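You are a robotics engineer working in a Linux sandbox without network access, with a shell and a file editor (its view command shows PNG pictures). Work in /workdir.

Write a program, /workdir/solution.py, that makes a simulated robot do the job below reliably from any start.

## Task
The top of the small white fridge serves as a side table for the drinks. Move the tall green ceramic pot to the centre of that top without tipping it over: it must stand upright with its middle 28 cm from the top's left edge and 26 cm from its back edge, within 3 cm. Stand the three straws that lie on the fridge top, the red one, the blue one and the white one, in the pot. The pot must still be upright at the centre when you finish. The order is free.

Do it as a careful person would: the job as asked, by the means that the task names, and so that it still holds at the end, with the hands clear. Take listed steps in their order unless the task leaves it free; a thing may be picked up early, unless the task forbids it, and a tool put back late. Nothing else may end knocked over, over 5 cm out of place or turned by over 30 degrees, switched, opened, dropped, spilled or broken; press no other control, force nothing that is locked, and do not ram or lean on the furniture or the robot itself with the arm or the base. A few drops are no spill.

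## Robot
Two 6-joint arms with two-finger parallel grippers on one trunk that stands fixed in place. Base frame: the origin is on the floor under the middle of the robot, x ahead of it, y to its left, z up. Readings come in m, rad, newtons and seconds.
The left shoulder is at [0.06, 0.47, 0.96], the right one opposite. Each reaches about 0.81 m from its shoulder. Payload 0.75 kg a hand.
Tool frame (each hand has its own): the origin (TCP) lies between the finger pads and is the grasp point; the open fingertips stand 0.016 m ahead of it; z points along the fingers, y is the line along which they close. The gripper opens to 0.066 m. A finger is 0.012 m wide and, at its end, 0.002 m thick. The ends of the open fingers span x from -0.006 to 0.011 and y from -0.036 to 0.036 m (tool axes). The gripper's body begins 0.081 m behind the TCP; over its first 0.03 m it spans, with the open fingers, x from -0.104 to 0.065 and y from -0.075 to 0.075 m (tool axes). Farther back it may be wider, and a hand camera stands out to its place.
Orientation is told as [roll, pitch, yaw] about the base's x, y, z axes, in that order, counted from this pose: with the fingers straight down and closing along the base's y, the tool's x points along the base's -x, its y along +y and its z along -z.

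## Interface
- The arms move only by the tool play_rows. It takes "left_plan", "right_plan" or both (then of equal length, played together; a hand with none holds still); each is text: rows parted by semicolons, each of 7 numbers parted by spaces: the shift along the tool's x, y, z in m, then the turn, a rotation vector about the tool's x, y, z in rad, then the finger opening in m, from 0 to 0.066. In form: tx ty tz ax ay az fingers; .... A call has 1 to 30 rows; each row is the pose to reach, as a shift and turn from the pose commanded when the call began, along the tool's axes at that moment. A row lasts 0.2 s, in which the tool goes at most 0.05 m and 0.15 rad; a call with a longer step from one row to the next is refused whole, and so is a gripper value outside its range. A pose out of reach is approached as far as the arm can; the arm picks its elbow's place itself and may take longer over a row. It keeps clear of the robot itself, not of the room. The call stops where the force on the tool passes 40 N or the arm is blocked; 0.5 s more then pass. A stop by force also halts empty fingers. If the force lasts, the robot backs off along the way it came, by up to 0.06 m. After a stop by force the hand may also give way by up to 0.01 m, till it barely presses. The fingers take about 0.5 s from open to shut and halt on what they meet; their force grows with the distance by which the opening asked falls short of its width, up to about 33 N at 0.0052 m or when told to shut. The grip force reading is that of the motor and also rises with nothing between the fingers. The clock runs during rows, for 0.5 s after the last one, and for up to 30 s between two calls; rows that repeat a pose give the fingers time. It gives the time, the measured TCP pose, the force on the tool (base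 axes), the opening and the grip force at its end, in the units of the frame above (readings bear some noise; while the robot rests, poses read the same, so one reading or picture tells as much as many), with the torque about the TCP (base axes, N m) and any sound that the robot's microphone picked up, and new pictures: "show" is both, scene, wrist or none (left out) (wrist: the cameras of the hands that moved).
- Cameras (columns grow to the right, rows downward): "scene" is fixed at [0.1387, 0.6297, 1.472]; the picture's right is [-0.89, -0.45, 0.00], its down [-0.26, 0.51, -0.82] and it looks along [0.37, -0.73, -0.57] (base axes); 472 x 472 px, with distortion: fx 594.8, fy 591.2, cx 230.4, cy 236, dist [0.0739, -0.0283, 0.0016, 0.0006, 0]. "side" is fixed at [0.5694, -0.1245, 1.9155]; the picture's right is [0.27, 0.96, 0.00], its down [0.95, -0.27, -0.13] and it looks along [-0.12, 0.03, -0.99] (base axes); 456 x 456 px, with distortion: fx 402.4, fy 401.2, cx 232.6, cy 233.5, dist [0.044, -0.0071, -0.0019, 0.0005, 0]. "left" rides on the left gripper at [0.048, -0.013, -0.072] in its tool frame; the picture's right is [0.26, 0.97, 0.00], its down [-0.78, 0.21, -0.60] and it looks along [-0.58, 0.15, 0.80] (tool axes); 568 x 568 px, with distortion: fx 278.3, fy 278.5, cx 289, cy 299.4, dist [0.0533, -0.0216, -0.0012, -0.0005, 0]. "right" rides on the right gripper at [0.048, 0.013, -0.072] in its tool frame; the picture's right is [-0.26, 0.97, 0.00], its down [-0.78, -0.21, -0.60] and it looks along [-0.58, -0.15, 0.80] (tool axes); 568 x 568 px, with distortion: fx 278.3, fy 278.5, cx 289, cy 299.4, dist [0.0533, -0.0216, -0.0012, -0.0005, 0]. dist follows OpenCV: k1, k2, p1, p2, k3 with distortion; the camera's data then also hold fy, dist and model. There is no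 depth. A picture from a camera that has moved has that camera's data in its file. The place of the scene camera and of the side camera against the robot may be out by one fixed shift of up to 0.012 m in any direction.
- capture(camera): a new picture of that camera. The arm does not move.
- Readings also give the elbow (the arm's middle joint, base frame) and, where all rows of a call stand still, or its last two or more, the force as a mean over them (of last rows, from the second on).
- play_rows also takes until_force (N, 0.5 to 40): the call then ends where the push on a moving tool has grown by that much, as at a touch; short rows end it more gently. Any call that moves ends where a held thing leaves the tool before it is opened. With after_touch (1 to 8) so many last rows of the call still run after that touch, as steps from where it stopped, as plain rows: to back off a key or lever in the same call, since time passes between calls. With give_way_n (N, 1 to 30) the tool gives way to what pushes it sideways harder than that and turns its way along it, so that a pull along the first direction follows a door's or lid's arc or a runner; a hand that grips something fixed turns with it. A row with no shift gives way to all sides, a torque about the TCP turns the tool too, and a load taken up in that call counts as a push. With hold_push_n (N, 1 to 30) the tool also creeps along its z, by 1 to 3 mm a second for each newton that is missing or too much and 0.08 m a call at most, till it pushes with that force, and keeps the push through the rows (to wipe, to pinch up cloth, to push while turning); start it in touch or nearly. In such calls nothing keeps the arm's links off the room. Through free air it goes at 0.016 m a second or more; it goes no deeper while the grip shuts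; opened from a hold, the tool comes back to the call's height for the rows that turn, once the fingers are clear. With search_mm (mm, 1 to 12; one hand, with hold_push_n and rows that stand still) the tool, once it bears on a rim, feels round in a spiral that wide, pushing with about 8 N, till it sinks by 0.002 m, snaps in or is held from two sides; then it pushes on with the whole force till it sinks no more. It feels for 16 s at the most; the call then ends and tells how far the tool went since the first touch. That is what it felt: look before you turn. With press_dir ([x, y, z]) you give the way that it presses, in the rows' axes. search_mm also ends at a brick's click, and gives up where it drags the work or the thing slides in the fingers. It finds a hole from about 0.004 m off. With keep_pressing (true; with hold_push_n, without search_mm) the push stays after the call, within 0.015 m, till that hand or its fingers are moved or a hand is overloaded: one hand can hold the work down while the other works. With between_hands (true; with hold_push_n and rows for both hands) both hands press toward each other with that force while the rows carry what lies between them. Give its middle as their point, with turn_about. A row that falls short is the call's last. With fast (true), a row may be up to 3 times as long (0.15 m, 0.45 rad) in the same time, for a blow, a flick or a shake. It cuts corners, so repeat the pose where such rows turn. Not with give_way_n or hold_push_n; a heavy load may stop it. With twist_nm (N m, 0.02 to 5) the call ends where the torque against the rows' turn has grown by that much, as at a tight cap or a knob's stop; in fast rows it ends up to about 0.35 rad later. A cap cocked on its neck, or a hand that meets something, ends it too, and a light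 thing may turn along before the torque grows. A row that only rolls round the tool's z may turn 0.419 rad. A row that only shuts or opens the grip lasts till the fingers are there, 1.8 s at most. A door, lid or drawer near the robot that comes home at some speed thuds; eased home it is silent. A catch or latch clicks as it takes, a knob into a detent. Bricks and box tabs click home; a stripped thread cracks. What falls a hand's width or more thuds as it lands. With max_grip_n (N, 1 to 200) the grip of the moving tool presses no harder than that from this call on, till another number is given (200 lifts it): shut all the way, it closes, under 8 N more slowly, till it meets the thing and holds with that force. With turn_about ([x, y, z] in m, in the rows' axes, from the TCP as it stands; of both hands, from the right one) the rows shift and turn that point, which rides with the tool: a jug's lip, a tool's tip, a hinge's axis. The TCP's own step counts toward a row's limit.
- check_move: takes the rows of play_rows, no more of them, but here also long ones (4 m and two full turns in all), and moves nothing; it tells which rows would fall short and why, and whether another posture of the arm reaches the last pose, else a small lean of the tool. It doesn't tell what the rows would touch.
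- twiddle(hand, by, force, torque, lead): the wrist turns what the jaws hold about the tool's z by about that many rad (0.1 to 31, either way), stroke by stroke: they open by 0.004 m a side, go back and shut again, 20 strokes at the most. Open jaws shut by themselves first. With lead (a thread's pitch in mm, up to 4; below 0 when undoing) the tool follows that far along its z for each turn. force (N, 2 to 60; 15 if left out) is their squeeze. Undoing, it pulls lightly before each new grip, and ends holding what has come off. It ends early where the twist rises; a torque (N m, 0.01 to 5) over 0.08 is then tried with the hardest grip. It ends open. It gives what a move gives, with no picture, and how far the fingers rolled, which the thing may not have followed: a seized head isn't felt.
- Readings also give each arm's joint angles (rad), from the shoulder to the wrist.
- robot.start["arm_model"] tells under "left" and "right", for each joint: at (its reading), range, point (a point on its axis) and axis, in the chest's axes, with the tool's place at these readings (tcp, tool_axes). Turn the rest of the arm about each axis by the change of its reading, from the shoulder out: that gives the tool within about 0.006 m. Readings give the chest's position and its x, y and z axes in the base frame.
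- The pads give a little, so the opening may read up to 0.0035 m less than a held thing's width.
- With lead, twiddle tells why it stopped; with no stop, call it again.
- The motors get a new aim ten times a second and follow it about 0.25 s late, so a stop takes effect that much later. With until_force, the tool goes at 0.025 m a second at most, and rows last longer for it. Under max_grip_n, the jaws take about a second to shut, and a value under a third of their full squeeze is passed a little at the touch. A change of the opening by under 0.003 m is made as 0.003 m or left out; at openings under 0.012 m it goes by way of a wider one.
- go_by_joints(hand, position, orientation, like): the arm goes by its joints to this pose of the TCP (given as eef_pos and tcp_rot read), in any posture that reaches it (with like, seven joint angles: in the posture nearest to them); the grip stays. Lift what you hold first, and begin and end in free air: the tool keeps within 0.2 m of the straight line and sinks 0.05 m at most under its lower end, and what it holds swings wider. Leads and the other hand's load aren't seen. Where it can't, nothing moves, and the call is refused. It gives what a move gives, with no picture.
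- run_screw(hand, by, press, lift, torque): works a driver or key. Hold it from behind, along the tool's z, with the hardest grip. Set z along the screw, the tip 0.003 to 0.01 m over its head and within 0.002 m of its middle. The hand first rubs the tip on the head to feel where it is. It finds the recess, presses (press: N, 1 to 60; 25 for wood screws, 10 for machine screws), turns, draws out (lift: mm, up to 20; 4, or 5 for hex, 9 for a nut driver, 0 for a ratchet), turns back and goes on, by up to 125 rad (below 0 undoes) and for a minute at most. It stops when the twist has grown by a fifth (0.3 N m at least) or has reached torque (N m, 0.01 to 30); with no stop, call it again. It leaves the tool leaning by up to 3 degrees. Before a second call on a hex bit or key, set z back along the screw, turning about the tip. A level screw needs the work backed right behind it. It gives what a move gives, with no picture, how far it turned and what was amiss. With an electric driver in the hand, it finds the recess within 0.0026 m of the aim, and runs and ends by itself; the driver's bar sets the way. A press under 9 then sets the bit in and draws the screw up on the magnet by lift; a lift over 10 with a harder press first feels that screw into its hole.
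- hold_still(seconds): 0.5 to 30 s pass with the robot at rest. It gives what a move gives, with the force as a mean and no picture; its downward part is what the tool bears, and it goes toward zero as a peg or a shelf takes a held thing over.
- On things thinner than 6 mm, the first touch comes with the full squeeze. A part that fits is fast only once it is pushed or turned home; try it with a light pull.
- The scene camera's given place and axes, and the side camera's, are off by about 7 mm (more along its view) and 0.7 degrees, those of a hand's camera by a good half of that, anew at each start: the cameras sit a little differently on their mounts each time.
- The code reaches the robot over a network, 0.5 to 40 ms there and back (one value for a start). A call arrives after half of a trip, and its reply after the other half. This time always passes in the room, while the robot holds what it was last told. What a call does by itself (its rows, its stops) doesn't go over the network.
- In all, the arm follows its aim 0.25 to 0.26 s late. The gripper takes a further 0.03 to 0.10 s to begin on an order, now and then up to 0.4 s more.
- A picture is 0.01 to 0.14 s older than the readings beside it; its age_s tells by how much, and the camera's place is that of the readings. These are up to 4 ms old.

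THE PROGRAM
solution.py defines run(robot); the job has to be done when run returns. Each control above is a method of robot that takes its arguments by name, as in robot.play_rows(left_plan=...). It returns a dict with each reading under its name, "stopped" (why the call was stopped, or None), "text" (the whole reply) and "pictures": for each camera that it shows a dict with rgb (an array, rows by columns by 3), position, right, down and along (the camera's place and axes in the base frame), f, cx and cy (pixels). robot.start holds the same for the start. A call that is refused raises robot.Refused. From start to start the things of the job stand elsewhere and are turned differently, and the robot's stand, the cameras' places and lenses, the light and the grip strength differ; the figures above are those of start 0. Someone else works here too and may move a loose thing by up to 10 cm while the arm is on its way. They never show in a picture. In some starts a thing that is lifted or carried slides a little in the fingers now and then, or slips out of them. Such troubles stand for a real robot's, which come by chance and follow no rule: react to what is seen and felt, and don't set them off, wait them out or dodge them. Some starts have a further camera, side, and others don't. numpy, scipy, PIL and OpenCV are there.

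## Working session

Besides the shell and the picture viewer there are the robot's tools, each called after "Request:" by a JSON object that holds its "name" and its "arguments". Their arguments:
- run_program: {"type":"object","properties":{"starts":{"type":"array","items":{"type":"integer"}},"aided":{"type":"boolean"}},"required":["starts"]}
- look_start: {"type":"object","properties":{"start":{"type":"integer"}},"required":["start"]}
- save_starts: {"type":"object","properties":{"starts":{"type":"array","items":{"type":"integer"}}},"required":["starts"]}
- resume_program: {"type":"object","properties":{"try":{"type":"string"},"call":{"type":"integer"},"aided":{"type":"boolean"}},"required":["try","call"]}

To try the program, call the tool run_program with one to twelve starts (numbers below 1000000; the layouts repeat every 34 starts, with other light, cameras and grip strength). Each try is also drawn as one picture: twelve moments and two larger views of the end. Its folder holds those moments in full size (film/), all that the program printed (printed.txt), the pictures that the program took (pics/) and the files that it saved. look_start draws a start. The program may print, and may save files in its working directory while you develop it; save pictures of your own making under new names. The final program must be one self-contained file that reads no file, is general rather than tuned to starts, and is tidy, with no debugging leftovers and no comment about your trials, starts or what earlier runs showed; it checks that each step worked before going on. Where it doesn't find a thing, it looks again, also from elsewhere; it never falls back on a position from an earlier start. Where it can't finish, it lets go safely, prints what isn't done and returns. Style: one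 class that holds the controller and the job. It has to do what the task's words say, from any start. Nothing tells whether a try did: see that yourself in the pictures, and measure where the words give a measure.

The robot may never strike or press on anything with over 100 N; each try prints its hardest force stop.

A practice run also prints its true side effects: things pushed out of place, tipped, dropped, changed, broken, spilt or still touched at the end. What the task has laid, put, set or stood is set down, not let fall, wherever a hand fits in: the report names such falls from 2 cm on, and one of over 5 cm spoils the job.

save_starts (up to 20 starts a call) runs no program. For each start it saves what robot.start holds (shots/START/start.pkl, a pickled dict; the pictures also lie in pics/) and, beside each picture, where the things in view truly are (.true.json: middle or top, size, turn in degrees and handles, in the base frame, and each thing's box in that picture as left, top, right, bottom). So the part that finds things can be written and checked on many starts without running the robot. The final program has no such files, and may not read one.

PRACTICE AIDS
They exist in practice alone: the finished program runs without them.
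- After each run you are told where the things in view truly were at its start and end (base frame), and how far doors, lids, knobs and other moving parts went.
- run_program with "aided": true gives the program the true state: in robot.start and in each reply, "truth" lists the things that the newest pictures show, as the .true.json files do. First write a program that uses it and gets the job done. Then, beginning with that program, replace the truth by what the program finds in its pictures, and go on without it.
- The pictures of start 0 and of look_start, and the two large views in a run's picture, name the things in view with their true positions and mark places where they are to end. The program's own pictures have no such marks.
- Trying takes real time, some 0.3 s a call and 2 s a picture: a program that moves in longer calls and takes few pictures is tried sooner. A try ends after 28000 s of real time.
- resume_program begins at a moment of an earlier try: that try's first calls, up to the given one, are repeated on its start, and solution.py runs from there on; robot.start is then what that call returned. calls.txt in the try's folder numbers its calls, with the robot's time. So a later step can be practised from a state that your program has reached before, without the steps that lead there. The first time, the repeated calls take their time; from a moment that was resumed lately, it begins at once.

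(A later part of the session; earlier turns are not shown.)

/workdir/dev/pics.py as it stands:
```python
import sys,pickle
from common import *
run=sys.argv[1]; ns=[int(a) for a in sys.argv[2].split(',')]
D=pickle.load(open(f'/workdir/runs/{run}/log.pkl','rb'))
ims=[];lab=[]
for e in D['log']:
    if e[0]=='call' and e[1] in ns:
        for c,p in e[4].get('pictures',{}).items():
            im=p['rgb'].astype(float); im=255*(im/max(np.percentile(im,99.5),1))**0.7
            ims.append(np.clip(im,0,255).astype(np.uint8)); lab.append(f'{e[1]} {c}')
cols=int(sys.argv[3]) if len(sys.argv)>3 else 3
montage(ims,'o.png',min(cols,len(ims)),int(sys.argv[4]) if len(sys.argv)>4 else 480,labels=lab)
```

Request:
{"name": "run_program", "arguments": {"starts": [24,25,26,27,28,29,30,31,32,33,34,35]}}

```text
start 24: the program ran to its end; ended at 431 s after 302 calls; force stops 0; side effects: none; picture: runs/022_start24/film.png
truly, at the start (base frame, m): straw cup middle [0.611, 0.055, 0.898], turned 158.0 degrees; fridge top top [0.6, -0.06, 0.85], turned -90.0 degrees; straw middle [0.578, -0.15, 0.853], turned -90.0 degrees; straw cup top [0.611, 0.055, 0.859], turned 158.0 degrees; straw middle [0.578, -0.22, 0.853], turned -90.0 degrees; straw middle [0.598, -0.29, 0.853], turned -90.0 degrees; dish brush middle [0.38, 0.41, 0.93], turned -85.0 degrees
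truly, at the end (base frame, m): straw cup middle [0.607, -0.065, 0.898], turned 126.0 degrees; fridge top top [0.6, -0.06, 0.85], turned -90.0 degrees; straw middle [0.617, -0.042, 0.946], turned 99.0 degrees; straw cup top [0.607, -0.065, 0.859], turned 126.0 degrees; straw middle [0.628, -0.051, 0.946], turned 124.0 degrees; straw middle [0.623, -0.045, 0.945], turned 149.0 degrees; sponge middle [0.402, 0.571, 0.926]; dish brush middle [0.38, 0.41, 0.93], turned -85.0 degrees; dish cloth middle [0.572, 0.438, 0.911], its own corners [[0.445, 0.556, 0.913], [0.452, 0.319, 0.911], [0.692, 0.325, 0.911], [0.684, 0.562, 0.911]], 100% lying open
truly, parts that move: spray bottle trigger turns from 0 (shut) to 20 (open) degrees: -0 at the start, -0 to -0 on the way, -0 at the end
Done.
calls 302 t 431.0

start 25: the program ran to its end; ended at 379 s after 256 calls; force stops 0; side effects: none; picture: runs/022_start25/film.png
truly, at the start (base frame, m): straw cup middle [0.411, 0.095, 0.898], turned 139.0 degrees; fridge top top [0.6, -0.11, 0.85], turned -90.0 degrees; straw middle [0.578, -0.2, 0.853], turned -90.0 degrees; straw cup top [0.411, 0.095, 0.859], turned 139.0 degrees; straw middle [0.578, -0.27, 0.853], turned -90.0 degrees; straw middle [0.598, -0.34, 0.853], turned -90.0 degrees; sponge middle [0.402, 0.521, 0.926]; dish brush middle [0.38, 0.36, 0.93], turned -85.0 degrees; dish cloth middle [0.572, 0.388, 0.911], its own corners [[0.444, 0.506, 0.913], [0.452, 0.269, 0.911], [0.692, 0.275, 0.911], [0.684, 0.512, 0.911]], 100% lying open
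truly, at the end (base frame, m): straw cup middle [0.6, -0.106, 0.898], turned 108.0 degrees; fridge top top [0.6, -0.11, 0.85], turned -90.0 degrees; straw middle [0.614, -0.084, 0.946], turned 134.0 degrees; straw cup top [0.6, -0.106, 0.859], turned 108.0 degrees; straw middle [0.622, -0.093, 0.945], turned -180.0 degrees; straw middle [0.618, -0.089, 0.945], turned 155.0 degrees; dish brush middle [0.38, 0.36, 0.93], turned -85.0 degrees; dish cloth middle [0.572, 0.388, 0.911], its own corners [[0.444, 0.506, 0.913], [0.452, 0.269, 0.911], [0.692, 0.275, 0.911], [0.684, 0.512, 0.911]], 100% lying open
Done.
calls 256 t 378.6

start 26: the program ran to its end; ended at 393 s after 261 calls; force stops 0; side effects: none; picture: runs/022_start26/film.png
truly, at the start (base frame, m): straw cup middle [0.377, 0.136, 0.898], turned -90.0 degrees; fridge top top [0.6, -0.06, 0.85], turned -90.0 degrees; straw middle [0.578, -0.15, 0.853], turned -90.0 degrees; straw cup top [0.377, 0.136, 0.859], turned -90.0 degrees; straw middle [0.578, -0.22, 0.853], turned -90.0 degrees; straw middle [0.598, -0.29, 0.853], turned -90.0 degrees; dish brush middle [0.38, 0.41, 0.93], turned -85.0 degrees
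truly, at the end (base frame, m): straw cup middle [0.602, -0.058, 0.898], turned -122.0 degrees; fridge top top [0.6, -0.06, 0.85], turned -90.0 degrees; straw middle [0.611, -0.035, 0.946], turned 163.0 degrees; straw cup top [0.602, -0.058, 0.859], turned -122.0 degrees; straw middle [0.622, -0.042, 0.946], turned 143.0 degrees; straw middle [0.617, -0.038, 0.945], turned 145.0 degrees; sponge middle [0.402, 0.571, 0.926]; dish brush middle [0.38, 0.41, 0.93], turned -85.0 degrees; dish cloth middle [0.572, 0.438, 0.911], its own corners [[0.444, 0.556, 0.913], [0.452, 0.319, 0.911], [0.692, 0.325, 0.911], [0.684, 0.562, 0.911]], 100% lying open
truly, parts that move: spray bottle trigger turns from 0 (shut) to 20 (open) degrees: -0 at the start, -0 to -0 on the way, -0 at the end
Done.
calls 261 t 392.7

start 27: the program ran to its end; ended at 192 s after 120 calls; force stops 0; side effects: straw cup tipped; picture: runs/022_start27/film.png
truly, at the start (base frame, m): straw cup middle [0.451, 0.087, 0.898], turned 11.0 degrees; fridge top top [0.6, -0.06, 0.85], turned -90.0 degrees; straw middle [0.578, -0.15, 0.853], turned -90.0 degrees; straw cup top [0.451, 0.087, 0.859], turned 11.0 degrees; straw middle [0.578, -0.22, 0.853], turned -90.0 degrees; straw middle [0.598, -0.29, 0.853], turned -90.0 degrees; sponge middle [0.402, 0.571, 0.926]; dish brush middle [0.38, 0.41, 0.93], turned -85.0 degrees; dish cloth middle [0.572, 0.438, 0.911], its own corners [[0.445, 0.556, 0.913], [0.452, 0.319, 0.911], [0.692, 0.325, 0.911], [0.684, 0.562, 0.911]], 100% lying open
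truly, at the end (base frame, m): straw cup middle [0.497, -0.031, 0.88], turned -110.0 degrees; fridge top top [0.6, -0.06, 0.85], turned -90.0 degrees; straw middle [0.578, -0.15, 0.853], turned -90.0 degrees; straw cup top [0.533, -0.046, 0.878], turned -110.0 degrees; straw middle [0.578, -0.22, 0.853], turned -90.0 degrees; straw middle [0.598, -0.29, 0.853], turned -90.0 degrees; sponge middle [0.402, 0.571, 0.926]; dish brush middle [0.38, 0.41, 0.93], turned -85.0 degrees; dish cloth middle [0.572, 0.438, 0.911], its own corners [[0.445, 0.556, 0.913], [0.452, 0.319, 0.911], [0.692, 0.325, 0.911], [0.684, 0.562, 0.911]], 100% lying open
truly, parts that move: spray bottle trigger turns from 0 (shut) to 20 (open) degrees: -0 at the start, -0 to -0 on the way, -0 at the end
Trouble: the pot isn't where it was
Trouble: the right arm was stopped: stopped in row 1 (right hand): the held thing left the tool; the commanded pose is now the measured one
Trouble: the pot isn't where it was
Trouble: the pot isn't where it was
Trouble: the pot isn't where it was
Trouble: the pot isn't where it was
Not done: the white straw isn't in the pot; the red straw isn't in the pot; the blue straw isn't in the pot; the pot isn't at the centre
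calls 120 t 192.3

start 28: the program ran to its end; ended at 282 s after 170 calls; force stops 0; side effects: straw cup tipped; picture: runs/022_start28/film.png
truly, at the start (base frame, m): straw cup middle [0.599, 0.052, 0.898], turned -59.0 degrees; fridge top top [0.6, -0.06, 0.85], turned -90.0 degrees; straw middle [0.578, -0.15, 0.853], turned -90.0 degrees; straw cup top [0.599, 0.052, 0.859], turned -59.0 degrees; straw middle [0.578, -0.22, 0.853], turned -90.0 degrees; straw middle [0.598, -0.29, 0.853], turned -90.0 degrees; sponge middle [0.402, 0.571, 0.926]; dish brush middle [0.38, 0.41, 0.93], turned -85.0 degrees; dish cloth middle [0.572, 0.438, 0.911], its own corners [[0.444, 0.556, 0.913], [0.452, 0.319, 0.911], [0.692, 0.325, 0.911], [0.684, 0.562, 0.911]], 100% lying open
truly, at the end (base frame, m): straw cup middle [0.51, 0.016, 0.88], turned -121.0 degrees; fridge top top [0.6, -0.06, 0.85], turned -90.0 degrees; straw middle [0.578, -0.15, 0.853], turned -90.0 degrees; straw cup top [0.543, -0.005, 0.878], turned -121.0 degrees; straw middle [0.578, -0.22, 0.853], turned -90.0 degrees; straw middle [0.598, -0.29, 0.853], turned -90.0 degrees; dish brush middle [0.38, 0.41, 0.93], turned -85.0 degrees; dish cloth middle [0.572, 0.438, 0.911], its own corners [[0.444, 0.556, 0.913], [0.452, 0.319, 0.911], [0.692, 0.325, 0.911], [0.684, 0.562, 0.911]], 100% lying open
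truly, parts that move: spray bottle trigger turns from 0 (shut) to 20 (open) degrees: -0 at the start, -0 to -0 on the way, -0 at the end
Trouble: the fingers missed the pot's wall
Trouble: the pot isn't where it was
Trouble: the fingers missed the pot's wall
Trouble: the fingers missed the pot's wall
Trouble: the fingers missed the pot's wall
Trouble: the fingers missed the pot's wall
Not done: the white straw isn't in the pot; the red straw isn't in the pot; the blue straw isn't in the pot; the pot isn't at the centre
calls 170 t 282.2

start 29: the program ran to its end; ended at 427 s after 292 calls; force stops 1, the hardest at 40 N; side effects: none; picture: runs/022_start29/film.png
truly, at the start (base frame, m): straw cup middle [0.453, 0.133, 0.898], turned -145.0 degrees; fridge top top [0.6, -0.06, 0.85], turned -90.0 degrees; straw middle [0.578, -0.15, 0.853], turned -90.0 degrees; straw middle [0.578, -0.22, 0.853], turned -90.0 degrees; straw middle [0.598, -0.29, 0.853], turned -90.0 degrees; dish brush middle [0.38, 0.41, 0.93], turned -85.0 degrees; dish cloth middle [0.572, 0.438, 0.911], its own corners [[0.445, 0.556, 0.913], [0.452, 0.319, 0.911], [0.692, 0.325, 0.911], [0.684, 0.562, 0.911]], 100% lying open
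truly, at the end (base frame, m): straw cup middle [0.603, -0.053, 0.898], turned -165.0 degrees; fridge top top [0.6, -0.06, 0.85], turned -90.0 degrees; straw middle [0.614, -0.029, 0.946], turned 160.0 degrees; straw cup top [0.603, -0.053, 0.859], turned -165.0 degrees; straw middle [0.623, -0.037, 0.946], turned -176.0 degrees; straw middle [0.619, -0.033, 0.945], turned 157.0 degrees; sponge middle [0.402, 0.571, 0.926]; dish brush middle [0.38, 0.41, 0.93], turned -85.0 degrees; dish cloth middle [0.572, 0.438, 0.911], its own corners [[0.445, 0.556, 0.913], [0.452, 0.319, 0.911], [0.692, 0.325, 0.911], [0.684, 0.562, 0.911]], 100% lying open
truly, parts that move: spray bottle trigger turns from 0 (shut) to 20 (open) degrees: -0 at the start, -0 to -0 on the way, -0 at the end
Trouble: the right arm was stopped: stopped in row 6 (right hand): the force on the tool passed its limit at 40 N (the readings are from after the stop); the commanded pose is now the measured one
Done.
calls 292 t 426.1

start 30: the program ran to its end; ended at 392 s after 283 calls; force stops 0; side effects: none; picture: runs/022_start30/film.png
truly, at the start (base frame, m): straw cup middle [0.506, 0.064, 0.898], turned -112.0 degrees; fridge top top [0.6, -0.11, 0.85], turned -90.0 degrees; straw middle [0.578, -0.2, 0.853], turned -90.0 degrees; straw cup top [0.506, 0.064, 0.859], turned -112.0 degrees; straw middle [0.578, -0.27, 0.853], turned -90.0 degrees; straw middle [0.598, -0.34, 0.853], turned -90.0 degrees; sponge middle [0.402, 0.521, 0.926]; dish brush middle [0.38, 0.36, 0.93], turned -85.0 degrees; dish cloth middle [0.572, 0.388, 0.911], its own corners [[0.444, 0.506, 0.913], [0.452, 0.269, 0.911], [0.692, 0.275, 0.911], [0.684, 0.512, 0.911]], 100%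 lying open
truly, at the end (base frame, m): straw cup middle [0.609, -0.114, 0.898], turned -133.0 degrees; fridge top top [0.6, -0.11, 0.85], turned -90.0 degrees; straw middle [0.62, -0.092, 0.945], turned 159.0 degrees; straw cup top [0.609, -0.114, 0.859], turned -133.0 degrees; straw middle [0.63, -0.099, 0.947], turned 135.0 degrees; straw middle [0.626, -0.095, 0.945], turned 154.0 degrees; sponge middle [0.402, 0.521, 0.926]; dish brush middle [0.38, 0.36, 0.93], turned -85.0 degrees; dish cloth middle [0.572, 0.388, 0.911], its own corners [[0.444, 0.506, 0.913], [0.452, 0.269, 0.911], [0.692, 0.275, 0.911], [0.684, 0.512, 0.911]], 100% lying open
truly, parts that move: spray bottle trigger turns from 0 (shut) to 20 (open) degrees: -0 at the start, -0 to -0 on the way, -0 at the end
Done.
calls 283 t 391.8

start 31: the program ran to its end; ended at 377 s after 253 calls; force stops 0; side effects: none; picture: runs/022_start31/film.png
truly, at the start (base frame, m): straw cup middle [0.454, 0.038, 0.898], turned -72.0 degrees; fridge top top [0.6, -0.16, 0.85], turned -90.0 degrees; straw middle [0.578, -0.25, 0.853], turned -90.0 degrees; straw cup top [0.454, 0.038, 0.859], turned -72.0 degrees; straw middle [0.578, -0.32, 0.853], turned -90.0 degrees; straw middle [0.598, -0.39, 0.853], turned -90.0 degrees; sponge middle [0.402, 0.471, 0.926]; dish brush middle [0.38, 0.31, 0.93], turned -85.0 degrees; dish cloth middle [0.572, 0.338, 0.911], its own corners [[0.444, 0.456, 0.913], [0.452, 0.219, 0.911], [0.692, 0.225, 0.911], [0.684, 0.462, 0.911]], 100% lying open
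truly, at the end (base frame, m): straw cup middle [0.601, -0.167, 0.898], turned -114.0 degrees; fridge top top [0.6, -0.16, 0.85], turned -90.0 degrees; straw middle [0.613, -0.144, 0.945], turned 133.0 degrees; straw cup top [0.601, -0.167, 0.859], turned -114.0 degrees; straw middle [0.622, -0.152, 0.946], turned 132.0 degrees; straw middle [0.618, -0.148, 0.945], turned 139.0 degrees; dish brush middle [0.38, 0.31, 0.93], turned -85.0 degrees; dish cloth middle [0.572, 0.338, 0.911], its own corners [[0.444, 0.456, 0.913], [0.452, 0.219, 0.911], [0.692, 0.225, 0.911], [0.684, 0.462, 0.911]], 100% lying open
truly, parts that move: spray bottle trigger turns from 0 (shut) to 20 (open) degrees: -0 at the start, -0 to -0 on the way, -0 at the end
Done.
calls 253 t 376.3

start 32: the program ran to its end; ended at 75 s after 42 calls; force stops 0; side effects: none; picture: runs/022_start32/film.png
truly, at the start (base frame, m): straw cup middle [0.619, 0.046, 0.898], turned -25.0 degrees; fridge top top [0.6, -0.06, 0.85], turned -90.0 degrees; straw middle [0.578, -0.15, 0.853], turned -90.0 degrees; straw middle [0.578, -0.22, 0.853], turned -90.0 degrees; straw middle [0.598, -0.29, 0.853], turned -90.0 degrees; sponge middle [0.402, 0.571, 0.926]; dish brush middle [0.38, 0.41, 0.93], turned -85.0 degrees; dish cloth middle [0.572, 0.438, 0.911], its own corners [[0.444, 0.556, 0.913], [0.452, 0.319, 0.911], [0.692, 0.325, 0.911], [0.684, 0.562, 0.911]], 100% lying open
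truly, at the end (base frame, m): straw cup middle [0.657, 0.007, 0.898], turned -24.0 degrees; fridge top top [0.6, -0.06, 0.85], turned -90.0 degrees; straw middle [0.578, -0.15, 0.853], turned -90.0 degrees; straw cup top [0.657, 0.007, 0.859], turned -24.0 degrees; straw middle [0.578, -0.22, 0.853], turned -90.0 degrees; straw middle [0.598, -0.29, 0.853], turned -90.0 degrees; sponge middle [0.402, 0.571, 0.926]; dish brush middle [0.38, 0.41, 0.93], turned -85.0 degrees; dish cloth middle [0.572, 0.438, 0.911], its own corners [[0.444, 0.556, 0.913], [0.452, 0.319, 0.911], [0.692, 0.325, 0.911], [0.684, 0.562, 0.911]], 100% lying open
truly, parts that move: spray bottle trigger turns from 0 (shut) to 20 (open) degrees: -0 at the start, -0 to -0 on the way, -0 at the end
Trouble: the pot isn't where it was
Trouble: the pot is out of reach
Trouble: the pot is out of reach
Trouble: the pot is out of reach
Trouble: the pot is out of reach
Trouble: the pot is out of reach
Not done: the white straw isn't in the pot; the red straw isn't in the pot; the blue straw isn't in the pot; the pot isn't at the centre
calls 42 t 75.3

start 33: the program ran to its end; ended at 421 s after 317 calls; force stops 0; side effects: none; picture: runs/022_start33/film.png
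truly, at the start (base frame, m): straw cup middle [0.563, 0.16, 0.898], turned 110.0 degrees; fridge top top [0.6, -0.06, 0.85], turned -90.0 degrees; straw middle [0.578, -0.15, 0.853], turned -90.0 degrees; straw cup top [0.563, 0.16, 0.859], turned 110.0 degrees; straw middle [0.578, -0.22, 0.853], turned -90.0 degrees; straw middle [0.598, -0.29, 0.853], turned -90.0 degrees; sponge middle [0.402, 0.571, 0.926]; dish brush middle [0.38, 0.41, 0.93], turned -85.0 degrees; dish cloth middle [0.572, 0.438, 0.911], its own corners [[0.445, 0.556, 0.913], [0.452, 0.319, 0.911], [0.692, 0.325, 0.911], [0.684, 0.562, 0.911]], 100% lying open
truly, at the end (base frame, m): straw cup middle [0.6, -0.062, 0.898], turned 58.0 degrees; fridge top top [0.6, -0.06, 0.85], turned -90.0 degrees; straw middle [0.608, -0.038, 0.946], turned 21.0 degrees; straw cup top [0.6, -0.062, 0.859], turned 58.0 degrees; straw middle [0.619, -0.044, 0.946], turned 157.0 degrees; straw middle [0.614, -0.04, 0.945], turned 152.0 degrees; dish brush middle [0.38, 0.41, 0.93], turned -85.0 degrees; dish cloth middle [0.572, 0.438, 0.911], its own corners [[0.445, 0.556, 0.913], [0.452, 0.319, 0.911], [0.692, 0.325, 0.911], [0.684, 0.562, 0.911]], 100% lying open
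truly, parts that move: spray bottle trigger turns from 0 (shut) to 20 (open) degrees: -0 at the start, -0 to -0 on the way, -0 at the end
Done.
calls 317 t 421.1

start 34: the program ran to its end; ended at 359 s after 238 calls; force stops 0; side effects: none; picture: runs/022_start34/film.png
truly, at the start (base frame, m): straw cup middle [0.397, 0.086, 0.898], turned -170.0 degrees; fridge top top [0.6, -0.06, 0.85], turned -90.0 degrees; straw middle [0.578, -0.15, 0.853], turned -90.0 degrees; straw cup top [0.397, 0.086, 0.859], turned -170.0 degrees; straw middle [0.578, -0.22, 0.853], turned -90.0 degrees; straw middle [0.598, -0.29, 0.853], turned -90.0 degrees; dish brush middle [0.38, 0.41, 0.93], turned -85.0 degrees
truly, at the end (base frame, m): straw cup middle [0.609, -0.052, 0.898], turned 158.0 degrees; fridge top top [0.6, -0.06, 0.85], turned -90.0 degrees; straw middle [0.617, -0.028, 0.946], turned 151.0 degrees; straw cup top [0.609, -0.052, 0.859], turned 158.0 degrees; straw middle [0.628, -0.035, 0.946], turned 138.0 degrees; straw middle [0.624, -0.031, 0.945], turned 163.0 degrees; sponge middle [0.402, 0.571, 0.926]; dish brush middle [0.38, 0.41, 0.93], turned -85.0 degrees; dish cloth middle [0.572, 0.438, 0.911], its own corners [[0.444, 0.556, 0.913], [0.452, 0.319, 0.911], [0.692, 0.325, 0.911], [0.684, 0.562, 0.911]], 100% lying open
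truly, parts that move: spray bottle trigger turns from 0 (shut) to 20 (open) degrees: -0 at the start, -0 to -0 on the way, -0 at the end
Done.
calls 238 t 358.4

start 35: the program ran to its end; ended at 408 s after 311 calls; force stops 0; side effects: none; picture: runs/022_start35/film.png
truly, at the start (base frame, m): straw cup middle [0.411, -0.057, 0.898], turned 155.0 degrees; fridge top top [0.6, -0.06, 0.85], turned -90.0 degrees; straw middle [0.578, -0.15, 0.853], turned -90.0 degrees; straw cup top [0.411, -0.057, 0.859], turned 155.0 degrees; straw middle [0.578, -0.22, 0.853], turned -90.0 degrees; straw middle [0.598, -0.29, 0.853], turned -90.0 degrees; dish brush middle [0.38, 0.41, 0.93], turned -85.0 degrees
truly, at the end (base frame, m): straw cup middle [0.603, -0.06, 0.898], turned 146.0 degrees; fridge top top [0.6, -0.06, 0.85], turned -90.0 degrees; straw middle [0.607, -0.035, 0.946], turned 132.0 degrees; straw cup top [0.603, -0.06, 0.859], turned 146.0 degrees; straw middle [0.618, -0.039, 0.946], turned 82.0 degrees; straw middle [0.613, -0.036, 0.945], turned 74.0 degrees; dish brush middle [0.38, 0.41, 0.93], turned -85.0 degrees; dish cloth middle [0.572, 0.438, 0.911], its own corners [[0.445, 0.556, 0.913], [0.452, 0.319, 0.911], [0.692, 0.325, 0.911], [0.684, 0.562, 0.911]], 100% lying open
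Done.
calls 311 t 407.3
```

```bash
cd /workdir/runs; for s in 27 28; do echo == $s; grep -v register 022_start$s/trace.txt | head -32 | cut -c1-190; done; echo == 32;  grep -v register 022_start32/trace.txt | head -14 | cut -c1-190; echo == 29; grep -B6 -A6 STOP 022_start29/trace.txt | cut -c1-220
```

```text
== 27
  #1 swing l n=1 p=[0.2976,0.5807,1.1486] err=[-2.4  0.7  9.6] 1.6deg F=[3.3, 3.4, -2.8] g=0.0659
  #2 swing r n=1 p=[0.4612,-0.2424,1.1739] err=[2.7 2.9 0.4] 0.8deg F=[-11.5, -6.5, -10.1] g=0.0659
  #3 find_rim () -> [0.4501,0.0928,0.9436] (0.1s)
  #4 find_rim () -> [0.4465,0.0908,0.9442] (0.1s)
  #4 find_pot pot [0.4483,0.0918,0.944] top [0.5965,-0.0595,0.849,-0.0073]
#4 t=5 move_pot ()
  #5 swing r n=1 p=[0.3824,0.047,1.014] err=[1.9 1.4 2.1] 0.5deg F=[2.3, 2.4, 6.4] g=0.0451
  #6 find_rim () -> [0.4501,0.077,0.9318] (0.0s)
  #7 line r n=1 p=[0.4056,0.0681,0.9606] err=[-1.9 -0.   1.1] 0.2deg F=[-10.0, -17.0, -0.9] g=0.0451
  #8 find_rim () -> None (0.1s)
PRINT Trouble: the pot isn't where it was
#8 t=12 recover (right)
  #10 line r n=1 p=[0.3693,0.0194,1.0257] err=[-2.  -0.6 -8.5] 1.4deg F=[9.6, 14.7, -1.3] g=0.0451
  #10 let_go r n=2 p=[0.3693,0.0194,1.0257] F=[9.6, 14.7, -1.3] g=0.0451/0.1 arg=()
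#10 t=14 recover (left)
  #11 swing r n=1 p=[0.458,-0.2465,1.1776] err=[-0.5 -1.2  4.1] 1.2deg F=[6.3, 5.4, -2.6] g=0.0659
  #12 find_rim () -> [0.5223,0.1069,0.944] (0.1s)
  #13 find_rim () -> [0.5181,0.1066,0.944] (0.1s)
  #13 find_pot pot [0.5202,0.1067,0.944] top [0.5965,-0.0595,0.849,-0.0073]
#13 t=18 move_pot ()
  #14 swing l n=1 p=[0.4986,0.1616,1.0151] err=[  0.5  -0.2 -13. ] 1.5deg F=[-13.2, 9.5, -3.9] g=0.0451
  #15 find_rim () -> [0.5272,0.1082,0.942] (0.0s)
  #16 line l n=1 p=[0.527,0.1448,0.9746] err=[-1.2  0.1  0.5] 0.2deg F=[-14.3, 9.9, -3.2] g=0.0451
  #17 find_rim () -> [0.5275,0.1058,0.9415] (0.0s)
  #18 line l n=1 p=[0.5444,0.1307,0.9372] err=[-0.   0.7 -1.8] 0.2deg F=[-15.5, 11.1, 0.0] g=0.0451
  #23 line l n=4 p=[0.5439,0.1298,0.9517] err=[-1.   0.1 -3.8] 0.2deg F=[15.8, -10.4, -4.3] g=0.0044
  #27 line l n=4 p=[0.4862,0.0202,0.9541] err=[ 0.  -0.3 -1.4] 0.4deg F=[-0.3, -0.8, -10.9] g=0.0041
  #28 line l n=1 p=[0.4865,0.0199,0.9521] err=[ 0.3 -0.6  3.6] 0.4deg F=[19.0, -19.1, -0.7] g=0.0041
  #37 touch_down l n=10 p=[0.4875,0.0222,0.9387] F=[15.5, -15.3, 4.2] g=0.0041/22.2 arg=(([0.4862,0.0205,0.9375],),0.0020)
  #39 line l n=1 p=[0.4606,0.0547,1.0253] err=[-0.3  0.7 -1.2] 0.4deg F=[11.2, -12.0, 0.1] g=0.03
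  #39 let_go l n=2 p=[0.4606,0.0547,1.0253] F=[11.2, -12.0, 0.1] g=0.03/0.1 arg=()
  #41 swing l n=2 p=[0.2956,0.5752,1.1479] err=[-4.4 -4.8  8.9] 2.7deg F=[11.4, 3.6, 7.4] g=0.0659
== 28
  #1 swing l n=1 p=[0.2976,0.5785,1.1482] err=[-2.4 -1.5  7. ] 1.5deg F=[0.7, 2.1, -6.8] g=0.066
  #2 swing r n=1 p=[0.4673,-0.2408,1.1765] err=[1.6 0.6 0.1] 0.7deg F=[-14.3, -7.6, -12.7] g=0.066
  #3 find_rim () -> None (0.1s)
  #4 find_rim () -> [0.596,0.0598,0.9466] (0.1s)
  #5 find_rim () -> [0.5978,0.0582,0.9464] (0.1s)
  #5 find_pot pot [0.5969,0.059,0.9462] top [0.6012,-0.0537,0.8512,0.0043]
#5 t=6 move_pot ()
  #7 swing l n=2 p=[0.5602,0.1256,1.0074] err=[  2.2  -0.3 -10.9] 1.5deg F=[-15.1, 11.6, -2.7] g=0.045
  #8 find_rim () -> [0.5971,0.058,0.9454] (0.0s)
  #9 line l n=1 p=[0.5918,0.1,0.9742] err=[ 0.5  0.4 -0.2] 0.4deg F=[-18.2, 12.2, -2.3] g=0.045
  #10 find_rim () -> [0.5997,0.057,0.945] (0.0s)
  #11 line l n=1 p=[0.6159,0.0827,0.9437] err=[-0.1  1.  -1.6] 0.5deg F=[-23.2, 15.4, -3.0] g=0.045
  #16 line l n=4 p=[0.6155,0.081,0.9554] err=[ 0.  -0.5 -6.5] 0.6deg F=[26.1, -17.5, -1.2] g=0.0048
  #18 line l n=2 p=[0.4837,0.0667,0.9601] err=[ 0.6  1.4 -1.8] 0.5deg F=[18.2, -14.5, -2.2] g=0.0048
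  #19 line l n=1 p=[0.4822,0.0641,0.9533] err=[-0.9 -1.2 -1.6] 0.4deg F=[3.0, -1.7, 4.9] g=0.0048
  #25 touch_down l n=7 p=[0.4843,0.0642,0.9458] F=[2.2, -1.1, 11.0] g=0.0048/27.6 arg=(([0.4831,0.0653,0.9439],),0.0020)
  #27 line l n=1 p=[0.4452,0.1032,1.0322] err=[-1.1 -2.   8.9] 1.1deg F=[12.9, -13.5, -0.3] g=0.03
  #27 let_go l n=2 p=[0.4452,0.1032,1.0322] F=[12.9, -13.5, -0.3] g=0.03/0.0 arg=()
  #29 swing l n=2 p=[0.299,0.5735,1.1491] err=[-1.  -6.5  7.9] 3.6deg F=[1.7, -0.4, -7.2] g=0.066
  #30 find_rim () -> [0.4641,0.0423,0.9487] (0.1s)
  #31 find_rim () -> [0.4637,0.046,0.9467] (0.1s)
  #31 find_pot pot [0.4639,0.0441,0.9462] top [0.6012,-0.0537,0.8512,0.0043]
#31 t=41 move_pot ()
  #32 swing r n=1 p=[0.3956,0.0023,1.0147] err=[2.2 0.1 0.6] 0.6deg F=[11.2, 13.6, 0.7] g=0.045
  #33 find_rim () -> [0.4664,0.0321,0.9306] (0.1s)
  #34 line r n=1 p=[0.42,0.0254,0.9579] err=[-3.4 -0.4 -0.4] 0.5deg F=[-10.5, -12.3, 0.5] g=0.045
  #35 find_rim () -> [0.4711,0.0287,0.9324] (0.1s)
  #39 line r n=4 p=[0.4484,0.05,0.951] err=[ 1.5  4.3 17.6] 2.6deg F=[5.3, 16.8, 30.3] g=0.0447
PRINT Trouble: the fingers missed the pot's wall
#40 t=52 recover (right)
  #42 line r n=1 p=[0.4035,-0.0206,0.9502] err=[ -6.8 -10.7 -19.6] 3.7deg F=[10.7, 13.4, -3.0] g=0.03
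  #42 let_go r n=2 p=[0.4035,-0.0206,0.9502] F=[10.7, 13.4, -3.0] g=0.03/0.1 arg=()
== 32
  #1 swing l n=1 p=[0.2991,0.5795,1.1473] err=[-0.9 -0.5  7.6] 1.3deg F=[1.8, 1.5, -6.2] g=0.066
  #2 swing r n=1 p=[0.4642,-0.2455,1.175] err=[4.2 1.7 0.5] 0.9deg F=[-14.6, -8.1, -10.9] g=0.066
  #3 find_rim () -> None (0.1s)
  #4 find_rim () -> [0.6114,0.0468,0.9452] (0.1s)
  #5 find_rim () -> [0.6126,0.0456,0.9446] (0.1s)
  #5 find_pot pot [0.612,0.0462,0.9447] top [0.5962,-0.0617,0.8497,-0.0032]
#5 t=6 move_pot ()
  #7 swing l n=2 p=[0.575,0.114,1.0012] err=[  1.8   0.9 -15.7] 1.9deg F=[-13.4, 11.2, -1.4] g=0.0448
  #8 find_rim () -> None (0.0s)
PRINT Trouble: the pot isn't where it was
#8 t=13 recover (right)
#8 t=13 recover (left)
  #10 line l n=1 p=[0.531,0.1405,1.0644] err=[ -0.5  -5.4 -15.9] 1.9deg F=[15.1, -9.9, 1.2] g=0.0448
  #10 let_go l n=2 p=[0.531,0.1405,1.0644] F=[15.1, -9.9, 1.2] g=0.0448/0.0 arg=()
== 29
  #6 swing r n=1 p=[0.386,0.0797,1.0131] err=[ 1.4 -0.4  0.5] 0.5deg F=[2.0, 1.8, 7.7] g=0.0449
  #7 find_rim () -> [0.457,0.1319,0.9406] (0.0s)
  #8 line r n=1 p=[0.4118,0.1221,0.9675] err=[-2.9  0.7 -0.9] 0.6deg F=[-14.1, -22.2, -3.7] g=0.0449
  #9 find_rim () -> [0.4592,0.1351,0.9392] (0.0s)
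  #10 line r n=1 p=[0.4321,0.1493,0.9418] err=[-1.2 -0.2  1.6] 0.3deg F=[-17.3, -28.3, -2.8] g=0.0449
  #15 line r n=4 p=[0.4323,0.1495,0.9574] err=[-0.3  0.3 -3. ] 0.6deg F=[8.3, 12.1, -8.6] g=0.0067
   STOP 16 stopped in row 6 (right hand): the force on the tool passed its limit at 40 N (the readings are from after the stop); the commanded pose is now the measured one | t: 23.4 left_eef_pos: [0.2936, 0.5805, 1.1382]
PRINT Trouble: the right arm was stopped: stopped in row 6 (right hand): the force on the tool passed its limit at 40 N (the readings are from after the stop); the commanded pose is now the measured one
#16 t=23 recover (right)
  #17 line r n=1 p=[0.4357,0.1475,0.9607] err=[-1.6  2.6  7.3] 0.7deg F=[-11.3, -18.6, -1.1] g=0.0067
  #27 touch_down r n=11 p=[0.4347,0.1528,0.9442] F=[8.8, 16.6, 9.3] g=0.0064/33.3 arg=(([0.4373,0.1449,0.9424],),0.0020)
  #29 line r n=1 p=[0.398,0.1023,1.0246] err=[-3.4  0.8  9.1] 1.7deg F=[14.2, 22.7, -0.2] g=0.0302
  #29 let_go r n=2 p=[0.398,0.1023,1.0246] F=[14.2, 22.7, -0.2] g=0.0302/0.0 arg=()
```

```bash
cd /workdir/runs; grep -v register 022_start27/trace.txt | sed -n 33,52p | cut -c1-190; cd ../dev; python3 -B pics.py 022_start27 42,43,45,47,49,50,51 4 400; cp o.png o1.png;  python3 -B pics.py 022_start28 8,10,30,33,35,44,45,46 4 400
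```

```text
  #42 find_rim () -> [0.4649,-0.0012,0.9468] (0.1s)
  #43 find_rim () -> [0.4639,0.0002,0.9441] (0.1s)
  #43 find_pot pot [0.4644,-0.0005,0.944] top [0.5965,-0.0595,0.849,-0.0073]
#43 t=56 move_pot ()
  #44 swing r n=1 p=[0.394,-0.0367,1.0134] err=[ 0.3  0.7 -0.7] 0.3deg F=[7.7, 8.4, 3.2] g=0.0451
  #45 find_rim () -> [0.4653,-0.0144,0.9337] (0.0s)
  #47 line r n=2 p=[0.4224,-0.0189,0.9595] err=[-0.3 -1.  -2.6] 0.7deg F=[6.9, 10.0, 0.1] g=0.0451
  #48 find_rim () -> [0.4686,-0.0151,0.9362] (0.0s)
  #52 line r n=4 p=[0.4467,0.0057,0.9495] err=[ 1.5  2.7 12.7] 2.8deg F=[1.5, 7.3, 27.2] g=0.0448
   STOP 53 stopped in row 1 (right hand): the held thing left the tool; the commanded pose is now the measured one | t: 68.9 left_eef_pos: [0.2938, 0.5751, 1.1474] left_tcp_rot: [-0.014, -0.
PRINT Trouble: the right arm was stopped: stopped in row 1 (right hand): the held thing left the tool; the commanded pose is now the measured one
#53 t=69 recover (right)
  #55 line r n=1 p=[0.3989,-0.0521,0.9698] err=[ -6.4  -7.4 -12.6] 3.4deg F=[7.6, 9.7, -4.3] g=0.03
  #55 let_go r n=2 p=[0.3989,-0.0521,0.9698] F=[7.6, 9.7, -4.3] g=0.03/0.1 arg=()
#55 t=72 recover (left)
  #56 swing l n=1 p=[0.2964,0.5776,1.1419] err=[-3.6 -2.4  2.9] 0.8deg F=[-8.5, -2.8, -9.2] g=0.0659
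  #57 swing r n=1 p=[0.4595,-0.2493,1.1675] err=[ 1. -4. -6.] 0.7deg F=[0.7, 0.1, -9.2] g=0.0659
  #58 find_rim () -> [0.4613,-0.0595,0.9441] (0.1s)
  #59 find_rim () -> None (0.1s)
  #60 find_rim () -> None (0.2s)
```

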